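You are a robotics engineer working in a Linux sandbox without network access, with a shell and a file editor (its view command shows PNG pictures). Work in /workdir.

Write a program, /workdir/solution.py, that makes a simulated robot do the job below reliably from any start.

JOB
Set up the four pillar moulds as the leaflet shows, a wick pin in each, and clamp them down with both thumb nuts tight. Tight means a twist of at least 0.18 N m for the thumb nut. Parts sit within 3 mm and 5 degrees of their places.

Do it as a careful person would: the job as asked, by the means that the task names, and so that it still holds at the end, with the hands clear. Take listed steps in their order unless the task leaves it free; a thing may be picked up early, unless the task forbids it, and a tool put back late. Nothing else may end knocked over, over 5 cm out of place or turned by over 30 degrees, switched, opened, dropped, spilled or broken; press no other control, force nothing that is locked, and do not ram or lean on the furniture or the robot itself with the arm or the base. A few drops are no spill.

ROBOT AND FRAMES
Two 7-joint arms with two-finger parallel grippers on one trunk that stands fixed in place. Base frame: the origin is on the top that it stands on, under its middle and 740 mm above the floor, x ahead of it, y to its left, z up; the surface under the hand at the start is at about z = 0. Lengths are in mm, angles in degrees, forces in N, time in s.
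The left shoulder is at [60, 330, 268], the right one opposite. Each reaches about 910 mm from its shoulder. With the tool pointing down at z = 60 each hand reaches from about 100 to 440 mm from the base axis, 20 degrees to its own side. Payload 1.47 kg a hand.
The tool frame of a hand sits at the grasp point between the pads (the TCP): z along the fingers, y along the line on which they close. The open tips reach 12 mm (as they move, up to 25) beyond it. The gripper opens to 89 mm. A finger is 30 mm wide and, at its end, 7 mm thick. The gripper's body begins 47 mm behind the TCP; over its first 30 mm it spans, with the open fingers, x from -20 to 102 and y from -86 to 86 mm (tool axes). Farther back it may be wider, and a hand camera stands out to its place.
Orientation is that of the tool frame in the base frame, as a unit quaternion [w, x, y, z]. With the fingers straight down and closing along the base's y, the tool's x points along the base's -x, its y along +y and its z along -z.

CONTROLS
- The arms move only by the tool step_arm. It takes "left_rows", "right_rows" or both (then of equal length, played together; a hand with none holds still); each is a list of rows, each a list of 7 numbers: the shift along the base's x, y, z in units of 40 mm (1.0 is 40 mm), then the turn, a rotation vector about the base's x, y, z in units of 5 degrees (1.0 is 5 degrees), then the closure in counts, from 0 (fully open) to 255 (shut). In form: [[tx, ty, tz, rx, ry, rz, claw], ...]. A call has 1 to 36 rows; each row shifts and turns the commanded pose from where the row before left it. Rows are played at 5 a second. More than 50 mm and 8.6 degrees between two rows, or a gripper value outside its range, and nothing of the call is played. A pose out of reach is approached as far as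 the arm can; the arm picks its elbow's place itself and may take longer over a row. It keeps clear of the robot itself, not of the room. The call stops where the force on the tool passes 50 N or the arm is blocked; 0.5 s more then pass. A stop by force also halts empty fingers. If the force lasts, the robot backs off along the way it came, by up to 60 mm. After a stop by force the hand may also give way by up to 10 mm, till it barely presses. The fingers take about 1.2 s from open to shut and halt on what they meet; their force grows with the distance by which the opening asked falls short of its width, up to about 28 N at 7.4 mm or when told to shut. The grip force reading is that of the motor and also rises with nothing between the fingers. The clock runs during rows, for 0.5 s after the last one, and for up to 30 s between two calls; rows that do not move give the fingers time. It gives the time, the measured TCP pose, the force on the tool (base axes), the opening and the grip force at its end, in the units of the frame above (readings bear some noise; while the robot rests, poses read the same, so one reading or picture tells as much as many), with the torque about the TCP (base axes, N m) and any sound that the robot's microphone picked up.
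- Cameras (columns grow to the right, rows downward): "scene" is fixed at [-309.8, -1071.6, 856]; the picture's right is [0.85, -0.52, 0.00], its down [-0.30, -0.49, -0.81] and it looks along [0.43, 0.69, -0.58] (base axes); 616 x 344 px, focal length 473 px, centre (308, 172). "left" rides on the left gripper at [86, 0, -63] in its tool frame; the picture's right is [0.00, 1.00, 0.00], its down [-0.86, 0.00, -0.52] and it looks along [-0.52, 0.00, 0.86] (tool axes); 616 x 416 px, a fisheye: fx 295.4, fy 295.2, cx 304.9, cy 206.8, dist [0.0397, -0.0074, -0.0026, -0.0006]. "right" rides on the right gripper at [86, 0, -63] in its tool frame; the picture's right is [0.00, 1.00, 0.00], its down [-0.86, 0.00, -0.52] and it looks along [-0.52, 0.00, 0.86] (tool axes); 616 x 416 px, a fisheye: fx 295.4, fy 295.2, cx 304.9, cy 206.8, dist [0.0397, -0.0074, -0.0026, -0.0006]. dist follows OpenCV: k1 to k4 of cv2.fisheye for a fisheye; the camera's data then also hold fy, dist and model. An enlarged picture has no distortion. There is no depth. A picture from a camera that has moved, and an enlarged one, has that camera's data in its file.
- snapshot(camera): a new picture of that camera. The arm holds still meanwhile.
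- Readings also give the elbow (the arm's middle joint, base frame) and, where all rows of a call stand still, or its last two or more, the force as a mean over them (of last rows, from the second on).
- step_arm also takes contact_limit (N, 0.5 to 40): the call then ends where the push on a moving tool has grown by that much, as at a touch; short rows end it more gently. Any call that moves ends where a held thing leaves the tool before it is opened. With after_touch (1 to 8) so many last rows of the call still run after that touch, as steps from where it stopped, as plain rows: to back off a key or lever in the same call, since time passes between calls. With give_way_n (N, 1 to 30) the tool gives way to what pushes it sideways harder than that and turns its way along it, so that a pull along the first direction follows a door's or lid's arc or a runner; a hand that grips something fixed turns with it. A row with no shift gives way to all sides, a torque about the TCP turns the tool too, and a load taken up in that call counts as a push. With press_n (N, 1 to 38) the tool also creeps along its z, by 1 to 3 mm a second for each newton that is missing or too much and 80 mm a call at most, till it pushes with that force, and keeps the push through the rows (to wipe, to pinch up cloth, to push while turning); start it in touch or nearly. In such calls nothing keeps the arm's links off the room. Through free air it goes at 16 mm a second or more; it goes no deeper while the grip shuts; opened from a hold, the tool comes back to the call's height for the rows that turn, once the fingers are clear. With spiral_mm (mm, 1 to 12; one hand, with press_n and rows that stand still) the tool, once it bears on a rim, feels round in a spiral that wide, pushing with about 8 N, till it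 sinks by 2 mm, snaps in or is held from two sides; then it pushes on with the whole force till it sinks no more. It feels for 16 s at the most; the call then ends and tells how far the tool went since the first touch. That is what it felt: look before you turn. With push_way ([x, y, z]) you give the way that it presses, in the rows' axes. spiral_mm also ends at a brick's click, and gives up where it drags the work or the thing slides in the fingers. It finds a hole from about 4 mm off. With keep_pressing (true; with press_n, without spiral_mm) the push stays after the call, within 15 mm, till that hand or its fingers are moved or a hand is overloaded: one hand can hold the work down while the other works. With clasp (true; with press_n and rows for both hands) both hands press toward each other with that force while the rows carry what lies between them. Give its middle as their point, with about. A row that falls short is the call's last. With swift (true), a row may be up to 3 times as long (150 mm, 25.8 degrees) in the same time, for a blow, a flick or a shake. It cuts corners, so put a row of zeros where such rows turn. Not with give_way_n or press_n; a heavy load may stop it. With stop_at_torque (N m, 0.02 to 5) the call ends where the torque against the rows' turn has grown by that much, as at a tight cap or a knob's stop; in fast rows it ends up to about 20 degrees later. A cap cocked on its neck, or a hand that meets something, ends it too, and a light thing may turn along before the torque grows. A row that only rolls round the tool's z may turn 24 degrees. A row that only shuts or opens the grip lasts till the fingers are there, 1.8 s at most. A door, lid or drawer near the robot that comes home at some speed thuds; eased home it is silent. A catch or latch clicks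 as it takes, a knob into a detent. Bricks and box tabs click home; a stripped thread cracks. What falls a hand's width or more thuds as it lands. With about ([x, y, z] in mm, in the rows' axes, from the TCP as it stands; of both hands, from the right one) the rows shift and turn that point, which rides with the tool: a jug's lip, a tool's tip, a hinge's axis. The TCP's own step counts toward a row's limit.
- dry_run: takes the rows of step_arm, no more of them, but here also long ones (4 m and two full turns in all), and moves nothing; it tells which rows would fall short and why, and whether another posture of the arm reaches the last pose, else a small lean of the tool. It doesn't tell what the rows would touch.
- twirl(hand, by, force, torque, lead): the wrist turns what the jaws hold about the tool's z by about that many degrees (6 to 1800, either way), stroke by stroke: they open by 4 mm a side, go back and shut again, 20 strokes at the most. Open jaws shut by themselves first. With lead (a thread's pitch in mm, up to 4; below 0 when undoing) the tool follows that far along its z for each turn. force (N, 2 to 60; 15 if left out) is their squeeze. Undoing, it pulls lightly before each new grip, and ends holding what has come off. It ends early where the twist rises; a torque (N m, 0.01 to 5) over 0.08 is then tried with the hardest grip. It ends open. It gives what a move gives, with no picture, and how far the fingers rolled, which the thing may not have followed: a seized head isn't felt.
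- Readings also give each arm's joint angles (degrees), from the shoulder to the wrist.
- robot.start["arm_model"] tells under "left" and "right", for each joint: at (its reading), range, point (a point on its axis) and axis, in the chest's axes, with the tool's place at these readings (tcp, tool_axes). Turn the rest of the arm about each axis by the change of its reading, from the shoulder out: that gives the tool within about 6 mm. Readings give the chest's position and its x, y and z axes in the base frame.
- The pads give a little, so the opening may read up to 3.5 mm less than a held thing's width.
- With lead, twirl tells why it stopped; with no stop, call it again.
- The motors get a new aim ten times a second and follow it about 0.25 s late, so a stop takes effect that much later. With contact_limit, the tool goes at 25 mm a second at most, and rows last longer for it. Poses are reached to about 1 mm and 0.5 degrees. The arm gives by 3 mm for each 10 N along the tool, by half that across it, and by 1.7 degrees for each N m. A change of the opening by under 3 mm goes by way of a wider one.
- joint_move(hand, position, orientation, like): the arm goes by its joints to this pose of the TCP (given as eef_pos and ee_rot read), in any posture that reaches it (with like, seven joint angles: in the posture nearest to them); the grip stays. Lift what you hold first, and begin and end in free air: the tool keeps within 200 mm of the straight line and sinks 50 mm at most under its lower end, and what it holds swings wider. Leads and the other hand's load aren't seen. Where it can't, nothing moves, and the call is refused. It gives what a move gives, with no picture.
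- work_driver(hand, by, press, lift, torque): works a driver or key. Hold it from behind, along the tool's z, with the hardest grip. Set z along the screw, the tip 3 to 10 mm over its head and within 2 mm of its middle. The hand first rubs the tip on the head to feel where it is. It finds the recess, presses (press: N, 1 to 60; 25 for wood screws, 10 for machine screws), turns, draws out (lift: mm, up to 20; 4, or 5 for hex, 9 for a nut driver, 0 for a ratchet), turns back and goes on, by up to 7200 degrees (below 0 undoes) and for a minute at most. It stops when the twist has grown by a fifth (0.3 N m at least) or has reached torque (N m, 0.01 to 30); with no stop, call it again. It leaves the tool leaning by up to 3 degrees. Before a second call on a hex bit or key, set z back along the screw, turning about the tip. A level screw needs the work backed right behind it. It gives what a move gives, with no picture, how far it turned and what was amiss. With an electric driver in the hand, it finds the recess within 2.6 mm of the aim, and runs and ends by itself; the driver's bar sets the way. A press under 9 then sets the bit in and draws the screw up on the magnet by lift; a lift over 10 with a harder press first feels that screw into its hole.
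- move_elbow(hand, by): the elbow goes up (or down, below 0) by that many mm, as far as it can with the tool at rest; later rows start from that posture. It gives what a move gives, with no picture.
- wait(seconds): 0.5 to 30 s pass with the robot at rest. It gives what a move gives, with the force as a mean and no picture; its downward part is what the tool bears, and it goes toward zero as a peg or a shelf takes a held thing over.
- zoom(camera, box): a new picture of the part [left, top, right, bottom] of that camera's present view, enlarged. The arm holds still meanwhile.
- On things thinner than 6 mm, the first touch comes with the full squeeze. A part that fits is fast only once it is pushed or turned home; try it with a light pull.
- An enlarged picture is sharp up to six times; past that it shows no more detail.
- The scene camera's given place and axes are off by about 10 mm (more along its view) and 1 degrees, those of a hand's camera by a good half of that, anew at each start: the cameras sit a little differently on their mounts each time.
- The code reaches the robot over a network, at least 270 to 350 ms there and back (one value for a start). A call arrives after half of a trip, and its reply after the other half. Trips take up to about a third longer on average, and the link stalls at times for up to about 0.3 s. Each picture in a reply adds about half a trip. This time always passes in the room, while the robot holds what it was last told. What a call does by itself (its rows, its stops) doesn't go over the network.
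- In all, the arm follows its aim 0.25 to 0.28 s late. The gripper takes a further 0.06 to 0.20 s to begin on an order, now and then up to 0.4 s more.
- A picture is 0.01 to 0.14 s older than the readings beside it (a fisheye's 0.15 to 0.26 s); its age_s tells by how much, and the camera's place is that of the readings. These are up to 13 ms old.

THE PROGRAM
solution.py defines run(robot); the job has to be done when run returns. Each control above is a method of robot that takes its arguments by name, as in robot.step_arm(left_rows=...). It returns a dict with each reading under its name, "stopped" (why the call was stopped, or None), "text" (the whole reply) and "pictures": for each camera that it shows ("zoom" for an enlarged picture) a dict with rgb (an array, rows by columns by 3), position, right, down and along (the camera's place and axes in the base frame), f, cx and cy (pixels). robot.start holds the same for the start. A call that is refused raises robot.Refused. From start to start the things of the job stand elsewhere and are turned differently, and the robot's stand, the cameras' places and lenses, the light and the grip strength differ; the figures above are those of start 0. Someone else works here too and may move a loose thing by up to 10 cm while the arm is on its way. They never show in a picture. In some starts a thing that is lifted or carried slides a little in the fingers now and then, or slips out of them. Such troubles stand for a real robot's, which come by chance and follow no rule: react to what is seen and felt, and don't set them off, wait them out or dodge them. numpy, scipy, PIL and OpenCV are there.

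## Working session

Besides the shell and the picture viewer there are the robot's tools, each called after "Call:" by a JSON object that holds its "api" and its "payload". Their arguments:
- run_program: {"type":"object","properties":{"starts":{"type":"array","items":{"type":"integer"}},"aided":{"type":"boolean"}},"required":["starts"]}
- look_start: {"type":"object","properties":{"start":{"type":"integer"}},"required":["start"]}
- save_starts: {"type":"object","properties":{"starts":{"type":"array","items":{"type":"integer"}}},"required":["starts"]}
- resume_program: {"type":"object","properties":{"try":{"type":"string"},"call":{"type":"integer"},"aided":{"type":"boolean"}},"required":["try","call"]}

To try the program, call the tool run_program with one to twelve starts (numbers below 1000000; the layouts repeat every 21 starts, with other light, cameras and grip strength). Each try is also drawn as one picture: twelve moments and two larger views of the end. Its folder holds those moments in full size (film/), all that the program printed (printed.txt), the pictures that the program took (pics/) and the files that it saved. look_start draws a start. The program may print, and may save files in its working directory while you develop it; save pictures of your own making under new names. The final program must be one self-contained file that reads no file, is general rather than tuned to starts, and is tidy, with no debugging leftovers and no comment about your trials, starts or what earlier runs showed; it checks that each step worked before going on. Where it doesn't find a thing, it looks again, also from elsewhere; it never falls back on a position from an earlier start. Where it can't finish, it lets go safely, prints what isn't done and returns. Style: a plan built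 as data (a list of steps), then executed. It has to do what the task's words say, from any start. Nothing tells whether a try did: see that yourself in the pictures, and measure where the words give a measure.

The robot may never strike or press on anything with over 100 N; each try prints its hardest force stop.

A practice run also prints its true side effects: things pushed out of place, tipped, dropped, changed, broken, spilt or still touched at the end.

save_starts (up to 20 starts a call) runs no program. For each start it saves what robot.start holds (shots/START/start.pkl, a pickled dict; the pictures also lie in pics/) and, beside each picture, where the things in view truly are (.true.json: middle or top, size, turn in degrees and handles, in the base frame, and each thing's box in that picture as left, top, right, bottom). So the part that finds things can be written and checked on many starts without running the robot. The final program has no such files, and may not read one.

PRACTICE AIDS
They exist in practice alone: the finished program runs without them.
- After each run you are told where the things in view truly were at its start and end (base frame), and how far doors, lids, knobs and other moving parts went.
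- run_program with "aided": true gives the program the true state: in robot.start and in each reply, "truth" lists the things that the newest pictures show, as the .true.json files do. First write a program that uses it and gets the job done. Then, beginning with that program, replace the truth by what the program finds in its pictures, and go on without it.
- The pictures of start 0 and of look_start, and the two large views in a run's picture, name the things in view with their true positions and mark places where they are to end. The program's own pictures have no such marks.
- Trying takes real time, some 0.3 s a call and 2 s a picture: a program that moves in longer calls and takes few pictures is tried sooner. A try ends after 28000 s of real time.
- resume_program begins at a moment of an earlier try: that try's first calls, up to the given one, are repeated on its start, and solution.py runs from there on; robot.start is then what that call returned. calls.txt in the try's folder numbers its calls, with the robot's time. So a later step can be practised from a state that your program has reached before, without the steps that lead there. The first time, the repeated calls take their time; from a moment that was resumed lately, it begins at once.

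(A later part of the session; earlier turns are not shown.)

View /tmp/t.png

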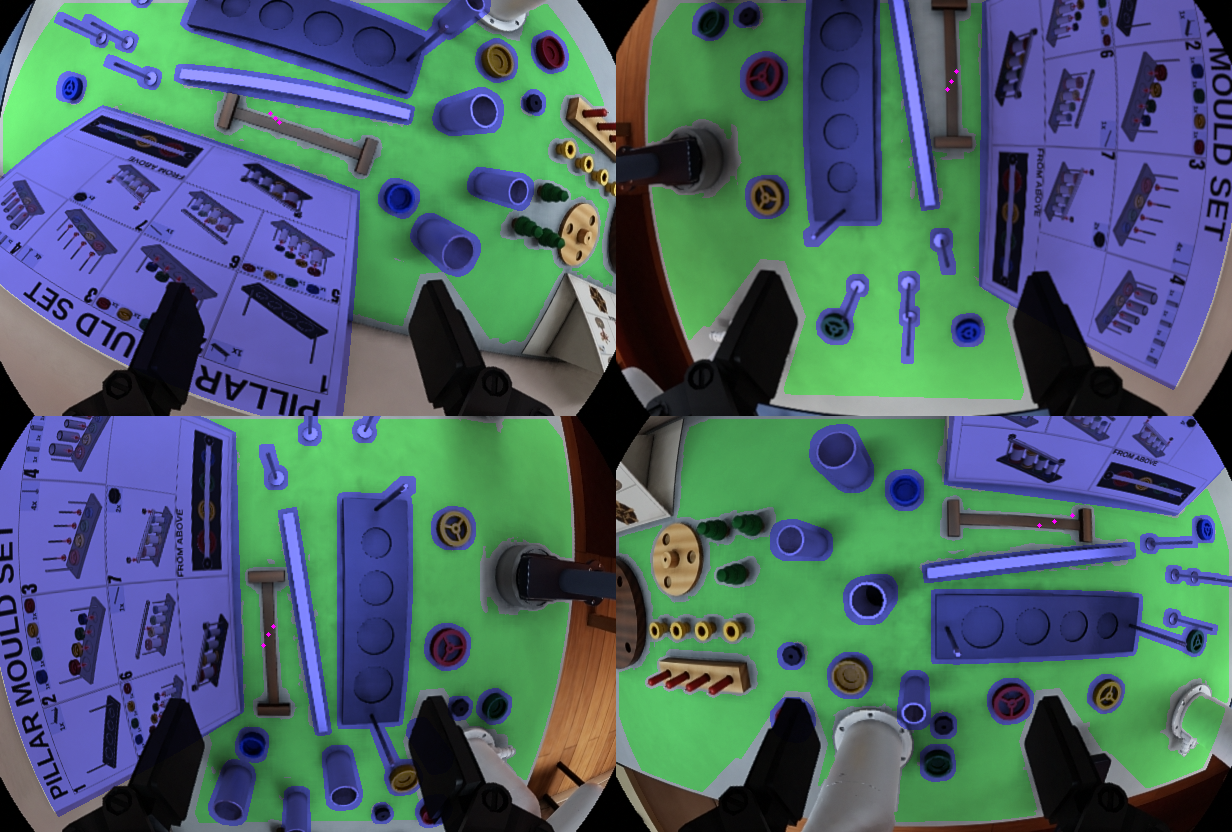

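```bash
cd /workdir; wc -l src/*.py dev/*.py; cat dev/build.sh; cat dev/dbg.py
```

```text
   134 src/a_geometry.py
   216 src/b_kit.py
    41 src/c_hand.py
   233 src/d_vision.py
   208 src/e_arm.py
   229 src/f_survey.py
   194 src/g_scene.py
   256 src/h_hands.py
    77 src/i_survey.py
   332 src/j_job.py
    66 src/k_plan.py
    17 dev/cal.py
    30 dev/dbg.py
     4 dev/ed.py
    20 dev/fs.py
    23 dev/kin0.py
    43 dev/kin1.py
    69 dev/lib.py
    34 dev/mini.py
     9 dev/ov.py
    23 dev/resume.py
    19 dev/surv.py
    14 dev/tile.py
    11 dev/truth.py
    22 dev/v0.py
    41 dev/x1.py
    49 dev/x2.py
    20 dev/x3.py
    47 dev/x_drop.py
  2481 total
#!/bin/bash
# usage: build.sh [extra.py]  -> solution.py = src/*.py (+ extra)
cd /workdir; cat src/*.py $@ > solution.py; python3 -m py_compile solution.py && wc -l solution.py
import pickle
np.set_printoptions(precision=2,suppress=True,linewidth=200)
_N=[0]
_C=[0]; _call=Link.call
def _counted(self,control,**k):
    _C[0]+=1; return _call(self,control,**k)
Link.call=_counted
def _P(p): return (p.at,p.axes)
def dump_state(job):
    h=job.hands; sc=job.scene
    pickle.dump(dict(parts=[(p.kind,p.colour,_P(p.pose)) for p in sc.parts],leaflet=_P(sc.leaflet),solid=np.packbits(sc.clutter.solid),shape=sc.clutter.solid.shape,
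        filled={k:sc.parts.index(p) for k,p in job.filled.items()},side=h.arm and h.arm.side,
        arms={s:(a.mount.error,np.mean(a.biases,axis=0),a.claw,{k:v for k,v in a.lens.items() if k!='rgb'}) for s,a in h.arms.items()}),open('s%04d.pkl'%_C[0],'wb'))
def log(*a,view=None,items=(),quiet=False,job=None):
    if quiet: return
    tag=''
    if job: dump_state(job); tag='call %d t=%d'%(_C[0],job.hands.link.readings['time'])
    if view is not None:
        _N[0]+=1; tag='[%03d]'%_N[0]
        im=view.rgb.copy()
        cv2.drawContours(im,cv2.findContours(view.open_pixels,cv2.RETR_LIST,cv2.CHAIN_APPROX_NONE)[0],-1,(0,255,255),1)
        for shape,pose in items:
            P=shape.seen_from(pose.inverse().apply(view.eye.at),np.linalg.norm(view.eye.at-pose.at)<.45*view.focal[0])[0]
            if len(P):
              for u,v in view.project(pose.apply(P)):
                if 0<=u<im.shape[1] and 0<=v<im.shape[0]: cv2.circle(im,(int(round(u)),int(round(v))),1,(255,0,255),-1)
        cv2.putText(im,tag+str(a[0]),(5,20),0,.7,(255,255,0),2)
        cv2.imwrite('o%03d.jpg'%_N[0],im[...,::-1])
        pickle.dump(dict(rgb=view.rgb,position=view.given.at,right=view.given.axes[:,0],down=view.given.axes[:,1],along=view.given.axes[:,2],f=view.focal[0],fy=view.focal[1],cx=view.centre[0],cy=view.centre[1],dist=view.distortion,model='fisheye' if view.distortion is not None else None,error=view.mount.error,opening=view.opening,poses=[(p.at,p.axes) for _,p in items]),open('v%03d.pkl'%_N[0],'wb'))
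    open('log.txt','a').write(' '.join(str(round(x,2)) if isinstance(x,float) else str(x) for x in (*a,tag))+'\n')
```

```bash
cd /workdir; cat src/a_geometry.py src/b_kit.py src/c_hand.py
```

```text
"""Set up the pillar mould kit: feet, wick pins, tubes, caps, clamp bar and thumb nuts.

The hand cameras survey the table and calibrate themselves on the coloured parts.
The leaflet's steps are then laid out as a plan and carried out one by one; each
part is found again just before it is gripped, measured in the hand, set in by
touch and checked in a picture.  Lengths are in mm and angles in degrees.
"""
from dataclasses import dataclass, field
from functools import lru_cache

import cv2
import numpy as np
from scipy import ndimage
from scipy.optimize import least_squares
from scipy.spatial import ConvexHull
from scipy.spatial.transform import Rotation

# ------------------------------------------------------------------ geometry

UP = np.array([0.0, 0.0, 1.0])
POINTING_DOWN = np.diag([-1.0, 1.0, -1.0])


def turn(vector):
    """Rotation matrix of a rotation vector in degrees."""
    return cv2.Rodrigues(np.radians(np.asarray(vector, float)))[0]


def turn_y(angle):
    c, s = np.cos(np.radians(angle)), np.sin(np.radians(angle))
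    return np.array([[c, 0, s], [0, 1, 0], [-s, 0, c]])


def turn_z(angle):
    c, s = np.cos(np.radians(angle)), np.sin(np.radians(angle))
    return np.array([[c, -s, 0], [s, c, 0], [0, 0, 1]])


def turn_between(start, end):
    """Rotation vector (degrees, base axes) that takes one orientation to another."""
    return Rotation.from_matrix(end @ start.T).as_rotvec(degrees=True)


def heading(vector):
    return float(np.degrees(np.arctan2(vector[1], vector[0])))


def wrap(angle):
    return (angle + 180) % 360 - 180


def unit(vector):
    return vector / np.maximum(np.linalg.norm(vector, axis=-1, keepdims=True), 1e-9)


def apart(a, b):
    """Distance between two points as seen from above."""
    return float(np.hypot(a[0] - b[0], a[1] - b[1]))


@dataclass
class Pose:
    """A frame: its origin and its axes (as columns)."""
    at: np.ndarray
    axes: np.ndarray = field(default_factory=lambda: np.eye(3))

    def __post_init__(self):
        self.at = np.array(self.at, float)

    def __matmul__(self, other):
        return Pose(self.apply(other.at), self.axes @ other.axes)

    def apply(self, points):
        return np.asarray(points, float) @ self.axes.T + self.at

    def inverse(self):
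        return Pose(-self.at @ self.axes, self.axes.T)

    def shifted(self, by):
        return Pose(self.at + by, self.axes)

    def nudged(self, change):
        """Shifted by change[:3] and turned about its origin by change[3:]."""
        return Pose(self.at + change[:3], turn(change[3:]) @ self.axes)

    @property
    def yaw(self):
        return heading(self.axes[:, 0])

    @property
    def lean(self):
        """Angle of its z from the vertical."""
        return float(np.degrees(np.arccos(np.clip(self.axes[2, 2], -1, 1))))


def outside(*gaps):
    """Distance from a box, given the signed distances from its faces; below zero inside."""
    gaps = np.stack(np.broadcast_arrays(*gaps))
    return np.linalg.norm(np.maximum(gaps, 0), axis=0) + np.minimum(gaps.max(axis=0), 0)


@dataclass
class Block:
    """A solid from the table up to `top`, on a rectangle that is rounded out by `radius`."""
    at: np.ndarray
    radius: float
    top: float
    half: tuple = (0, 0)
    yaw: float = 0.0

    def beside(self, points):
        local = np.abs((points[..., :2] - self.at[:2]) @ turn_z(self.yaw)[:2, :2]) - self.half
        return outside(local[..., 0], local[..., 1]) - self.radius

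    def distance(self, points):
        return outside(self.beside(points), points[..., 2] - self.top)

    def is_under(self, point):
        """Whether it is a round thing in the same stack as a point."""
        return apart(self.at, point) < 5 and max(self.half) < 10


def surface(hulls, spacing):
    """Points all over the convex hulls of these sets of corners."""
    points = []
    for corners in hulls:
        for a, b, c in corners[ConvexHull(corners).simplices]:
            count = int(np.linalg.norm([a - b, b - c, c - a], axis=1).max() / spacing * 1.5) + 1
            u, v = np.triu_indices(count + 1)
            points.append(a + np.outer(u / count, b - a) + np.outer(1 - v / count, c - a))
    points = np.concatenate(points)
    return points[np.unique(np.rint(points / spacing), axis=0, return_index=True)[1]]


# ------------------------------------------------------------------- the kit

COLOURS = ("red", "yellow", "green", "blue")
RINGS = ("foot", "cap")
RING_RADIUS = dict(zip(COLOURS, (29.0, 26.0, 23.0, 20.0)))
TUBE_RADIUS = dict(zip(COLOURS, (24.0, 21.0, 18.0, 15.0)))
RECESS_AT = dict(zip(COLOURS, (-100.0, -26.0, 42.0, 104.0)))   # along the plate
HEIGHT = {"foot": 20.0, "pin": 100.0, "tube": 90.0, "cap": 14.0, "bar": 14.0, "nut": 16.8, "plate": 16.0}
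PLATE_HALF = (165.0, 45.0)
BAR_HALF = (162.0, 8.0)
STUD_AT, STUD_RADIUS, STUD_TOP = 150.0, 3.0, 140.0
RECESS_PLAY = 0.9
PIN_RADIUS, DISC_RADIUS, DISC_HEIGHT = 2.45, 11.0, 4.0
TUBE_WALL = 2.7
HOLE_RADIUS, CHAMFER = 4.3, 0.25
NUT_RADIUS, BOSS_HEIGHT, PITCH = 14.6, 7.3, 1.0
LEAFLET_HALF, LEAFLET_LENGTH, LEAFLET_LEAN = 210.0, 297.0, 28.3
LEAFLET_DEPTH = 195.0    # its stand reaches back to the wall
SEAT_Z = {"foot": 10.0, "pin": 15.0, "tube": 20.0, "cap": 102.0, "bar": 116.0, "nut": 136.2}     # underside, in place
ENTRY_Z = {"foot": 16.0, "pin": 20.0, "tube": 30.0, "cap": 111.0, "bar": 140.0, "nut": 140.0}   # where it begins to fit
CLAMPED_Z = 130.0        # the underside of a nut that is screwed down
GRIP_Z = {"foot": 8.0, "pin": 55.0, "tube": 62.0, "cap": 2.5, "bar": 2.5, "nut": 5.0}            # finger tips, on the part


OUTLINE, CREASE, DETAIL = range(3)     # an edge counts in the outline only, wherever it shows, or only from close by


class Shape:
    """The edges of a part in its own frame, whose origin is the middle of its underside.

    An edge is a row of points, each with its tangent and the normals of the two
    faces that meet there.  `channel` and `sign` tell how the outline stands out.
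    """

    def __init__(self, channel="grey", sign=0):
        self.channel, self.sign = channel, sign
        self.samples = np.zeros((0, 4, 3))
        self.roles = np.zeros(0, int)
        self.walls = []

    def add(self, points, tangents, face_a, face_b, role):
        rows = np.stack(np.broadcast_arrays(points, tangents, face_a, face_b), axis=1)
        self.samples = np.concatenate([self.samples, rows])
        self.roles = np.concatenate([self.roles, np.full(len(rows), role)])
        return self

    def circle(self, radius, z, role=OUTLINE, face=1, x=0.0, count=64):
        angle = (np.arange(count) + 0.5) * 2 * np.pi / count
        out = np.column_stack([np.cos(angle), np.sin(angle), np.zeros(count)])
        return self.add(out * radius + [x, 0, z], np.cross(UP, out), face * UP, out, role)

    def hole(self, radius, z, role=CREASE, face=1, x=0.0, count=48):
        self.circle(radius, z, role, face, x, count).samples[-count:, 3] = face * UP
        return self

    def wall(self, radius, low, high, count=10, taper=0.0):
        heights = np.linspace(low, high, count + 2)[1:-1]
        self.walls.append((radius - taper * (heights - low), heights, taper))
        return self

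    def cylinder(self, radius, low, high):
        return self.circle(radius, high, DETAIL).circle(radius, low, face=-1).wall(radius, low, high, 3)

    def box(self, half_x, half_y, height, spacing, role):
        half, eye = np.array([half_x, half_y, height / 2]), np.eye(3)
        for along in range(3):
            a, b = (along + 1) % 3, (along + 2) % 3
            count = max(4, int(2 * half[along] / spacing))
            row = np.outer(np.linspace(-1, 1, count + 2)[1:-1] * half[along], eye[along]) + UP * height / 2
            for face_a in (eye[a], -eye[a]):
                for face_b in (eye[b], -eye[b]):
                    self.add(row + (face_a + face_b) * half, eye[along], face_a, face_b, role)
        return self

    def seen_from(self, eye, close):
        """Points, tangents, outward directions and contrast signs of the edges that show."""
        points, tangents, face_a, face_b = self.samples.transpose(1, 0, 2)
        front_a, front_b = (np.sum((eye - points) * face, axis=1) > 0 for face in (face_a, face_b))
        outline = front_a != front_b
        shown = outline | front_a & ((self.roles == CREASE) | (self.roles == DETAIL) & close)
        rows = [(points[shown], tangents[shown], (face_a + face_b)[shown], self.sign * outline[shown])]
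        distance = np.hypot(*eye[:2])
        for radii, heights, taper in self.walls:
            cosine = (radii[0] - taper * (eye[2] - heights[0])) / max(distance, 1e-6)
            for side in (-1, 1) if abs(cosine) < 0.77 else ():
                angle = np.arctan2(eye[1], eye[0]) + side * np.arccos(cosine)
                out = np.tile([np.cos(angle), np.sin(angle), 0], (len(heights), 1))
                rows.append((out * radii[:, None] + np.outer(heights, UP), UP - taper * out,
                             out, np.full(len(heights), self.sign)))
        return [np.concatenate(column) for column in zip(*rows)]


@lru_cache
def shape_of(kind, colour=None, sunk=False):
    height = HEIGHT[kind]
    if kind in RINGS:
        radius = RING_RADIUS[colour]
        shape = Shape(colour, 1).cylinder(radius - 0.15, 5.0 if sunk else 1.3 if kind == "foot" else 0.3, height - 0.3)
        if kind == "foot":
            return shape.hole(radius - 3.15, height, DETAIL)
        return shape.hole(radius - 7.05, height, DETAIL).hole(7.5, height, DETAIL, count=20).hole(3.15, height, DETAIL, count=20)
    if kind == "tube":
        radius = TUBE_RADIUS[colour]
        return (Shape().circle(radius - 0.3, height, CREASE, count=48).hole(radius - TUBE_WALL, height, count=64)
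                .circle(radius, 0, face=-1, count=48).hole(radius - TUBE_WALL, 0, face=-1).wall(radius, 0, height, count=14))
    if kind == "pin":
        return (Shape().circle(DISC_RADIUS - 0.3, DISC_HEIGHT - 0.2, DETAIL, count=40)
                .circle(DISC_RADIUS - 0.1, 0.5, face=-1, count=40).wall(PIN_RADIUS, DISC_HEIGHT, height - 6, count=18)
                .wall(PIN_RADIUS, height - 5, height, count=10, taper=0.36).circle(0.7, height, count=24))
    if kind == "nut":
        return (Shape("light", -1).circle(NUT_RADIUS - 1, height).circle(NUT_RADIUS, BOSS_HEIGHT, face=-1)
                .wall(NUT_RADIUS, BOSS_HEIGHT, height - 1, 3).hole(3.3, height, DETAIL, count=40))
    if kind == "bar":
        shape = Shape().box(BAR_HALF[0] - CHAMFER, BAR_HALF[1] - CHAMFER, height, 6, DETAIL)
        for x in (-STUD_AT, STUD_AT):
            shape.hole(HOLE_RADIUS, height, x=x, count=16).hole(HOLE_RADIUS, 0, x=x, count=16, face=-1)
        return shape
    shape = Shape("light", -1).box(*PLATE_HALF, height, 6, OUTLINE)
    for colour in COLOURS:
        shape.hole(RING_RADIUS[colour] + RECESS_PLAY, height, x=RECESS_AT[colour])
    return shape


def leaflet_shape():
    up, front, side = turn_y(LEAFLET_LEAN) @ UP, turn_y(LEAFLET_LEAN) @ [-1, 0, 0], np.array([0.0, 1, 0])
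    shape, share = Shape(), np.linspace(0, 1, 30)[:, None]
    for end in (-1, 1):
        shape.add(end * LEAFLET_HALF * side + share * LEAFLET_LENGTH * up, up, front, end * side, CREASE)
        shape.add((2 * share - 1) * LEAFLET_HALF * side + (end > 0) * LEAFLET_LENGTH * up, side, front, end * up, CREASE)
    return shape


LEAFLET_SHAPE = leaflet_shape()
STUD_SHAPE = Shape().hole(2.0, 0, count=24).circle(STUD_RADIUS, -1.5, count=24).wall(STUD_RADIUS, -24, -2)


@dataclass(eq=False)
class Part:
    kind: str
    colour: str = None       # for a tube: the colour of the foot that it fits
    pose: Pose = None

    def __str__(self):
        return f"{self.colour} {self.kind}" if self.colour else self.kind

    @property
    def shape(self):
        in_recess = self.kind == "foot" and self.pose is not None and abs(self.pose.at[2] - SEAT_Z["foot"]) < 3
        return shape_of(self.kind, self.colour, in_recess)

    @property
    def height(self):
        return HEIGHT[self.kind]

    @property
    def radius(self):
        if self.kind in RINGS:
            return RING_RADIUS[self.colour]
        if self.kind == "tube":
            return TUBE_RADIUS[self.colour]
        return {"pin": PIN_RADIUS, "nut": NUT_RADIUS, "bar": BAR_HALF[1], "plate": PLATE_HALF[1]}[self.kind]

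    @property
    def width(self):
        """The width at which the fingers hold it."""
        return self.height if self.kind == "bar" and not self.upright else 2 * self.radius

    @property
    def upright(self):
        return self.pose.lean < 20

    @property
    def middle(self):
        return self.pose.apply(UP * self.height / 2)

    @property
    def top(self):
        return self.outline(self.pose)[:, 2].max()

    def outline(self, pose):
        """Its corner points, were it at this pose."""
        return pose.apply(np.concatenate(self.hulls()))

    def flipped(self, pose):
        """The pose in which it takes up the same room, end for end."""
        return pose @ Pose(UP * self.height, turn_y(180))

    def blocks(self):
        """The room that it takes up."""
        at, yaw = self.pose.at, self.pose.yaw
        if self.kind == "plate":
            return [Block(at, 0, self.height, PLATE_HALF, yaw)] \
                + [Block(self.pose.apply([x, 0, 0]), STUD_RADIUS, STUD_TOP) for x in (-STUD_AT, STUD_AT)]
        top = self.top
        if self.kind == "bar":
            return [Block(self.middle, 0, top, BAR_HALF, yaw)]
        tip = self.pose.apply(UP * self.height)
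        body = Block(self.middle, self.radius, top, (apart(at, tip) / 2, 0), heading(tip - at))
        return [body, Block(at, DISC_RADIUS, at[2] + (DISC_HEIGHT if self.upright else DISC_RADIUS))] if self.kind == "pin" else [body]

    def overlaps(self, pose):
        """Whether something else at this pose would stand where this part does."""
        return min(block.beside(pose.at) for block in self.blocks()) < 6

    def hulls(self):
        """Corner points of its convex pieces, in its own frame."""
        rim = self.shape.samples[:, 0]
        if self.kind == "plate":
            stud = STUD_SHAPE.samples[:, 0] * [1, 1, 0]
            return [rim] + [np.concatenate([stud + [x, 0, z] for z in (0, STUD_TOP)]) for x in (-STUD_AT, STUD_AT)]
        if self.kind == "pin":
            disc = rim[rim[:, 2] < 10]
            return [disc, np.concatenate([disc * [0.25, 0.25, 0] + UP * z for z in (0, self.height)])]
        return [np.vstack([rim, rim * [0.5, 0.5, 0]])] if self.kind == "nut" else [rim]


# ---------------------------------------------------------- the hand's shape

CAMERA_ON_TOOL = Pose([86, 0, -63], np.array([[0, -0.8561, -0.5168], [1, 0, 0], [0, -0.5168, 0.8561]]))
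FULL_OPENING = 89.0


def tip_reach(opening):
    """How far the finger tips stand beyond the TCP."""
    return float(np.sqrt(55.0 ** 2 - (opening / 2 - 9.7) ** 2) - 29.9)


def finger_hulls(opening):
    """Corner points of the convex pieces of both fingers, in the tool frame."""
    gap, tip = opening / 2, tip_reach(opening)
    knuckle = (np.interp(opening, [0, 47, 89], [52, 72, 86]), np.interp(opening, [0, 47, 89], [-36, -46, -63]))
    pad = [(15, gap, tip), (15, gap + 7.5, tip), (15, gap, tip - 33), (15, gap + 13, tip - 33)]
    links = [(15, gap + 1, tip - 33), (15, gap + 15, tip - 33), (15, min(gap + 2, 30), -46), (9, *knuckle),
             (9, knuckle[0] - 4, knuckle[1] + 8), (9, 50, knuckle[1] - 22)]
    return [np.array([(sx * x, sy * y, z) for x, y, z in piece for sx in (-1, 1)])
            for piece in (pad, links) for sy in (-1, 1)]


def slab(*levels):
    """Corner points of a convex piece, given as (z, x from, x to, half width in y) at some levels."""
    return np.array([(x, sy * y, z) for z, x0, x1, y in levels for x in (x0, x1) for sy in (-1, 1)], float)


PALM_HULL = slab((-45, -21, 21, 51), (-100, -24, 24, 51), (-145, -24, 24, 43))
BODY_HULLS = [PALM_HULL,
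              slab((-45, -22, 22, 25), (-100, -32, 32, 20), (-145, -37, 37, 18)),
              slab((-76, -57, -30, 15), (-113, -57, -30, 15)),                      # connector box
              slab((-59, 88, 94, 15), (-72, 70, 103, 15), (-93, 80, 100, 15)),      # camera
              slab((-80, 74, 80, 6), (-108, 30, 50, 6), (-120, 30, 34, 6)),         # its stalk
              slab((-145, -38, 38, 50), (-270, -45, 45, 50))]                       # wrist


@lru_cache
def hand_points(opening, spacing):
    return surface(finger_hulls(opening) + BODY_HULLS, spacing)
```

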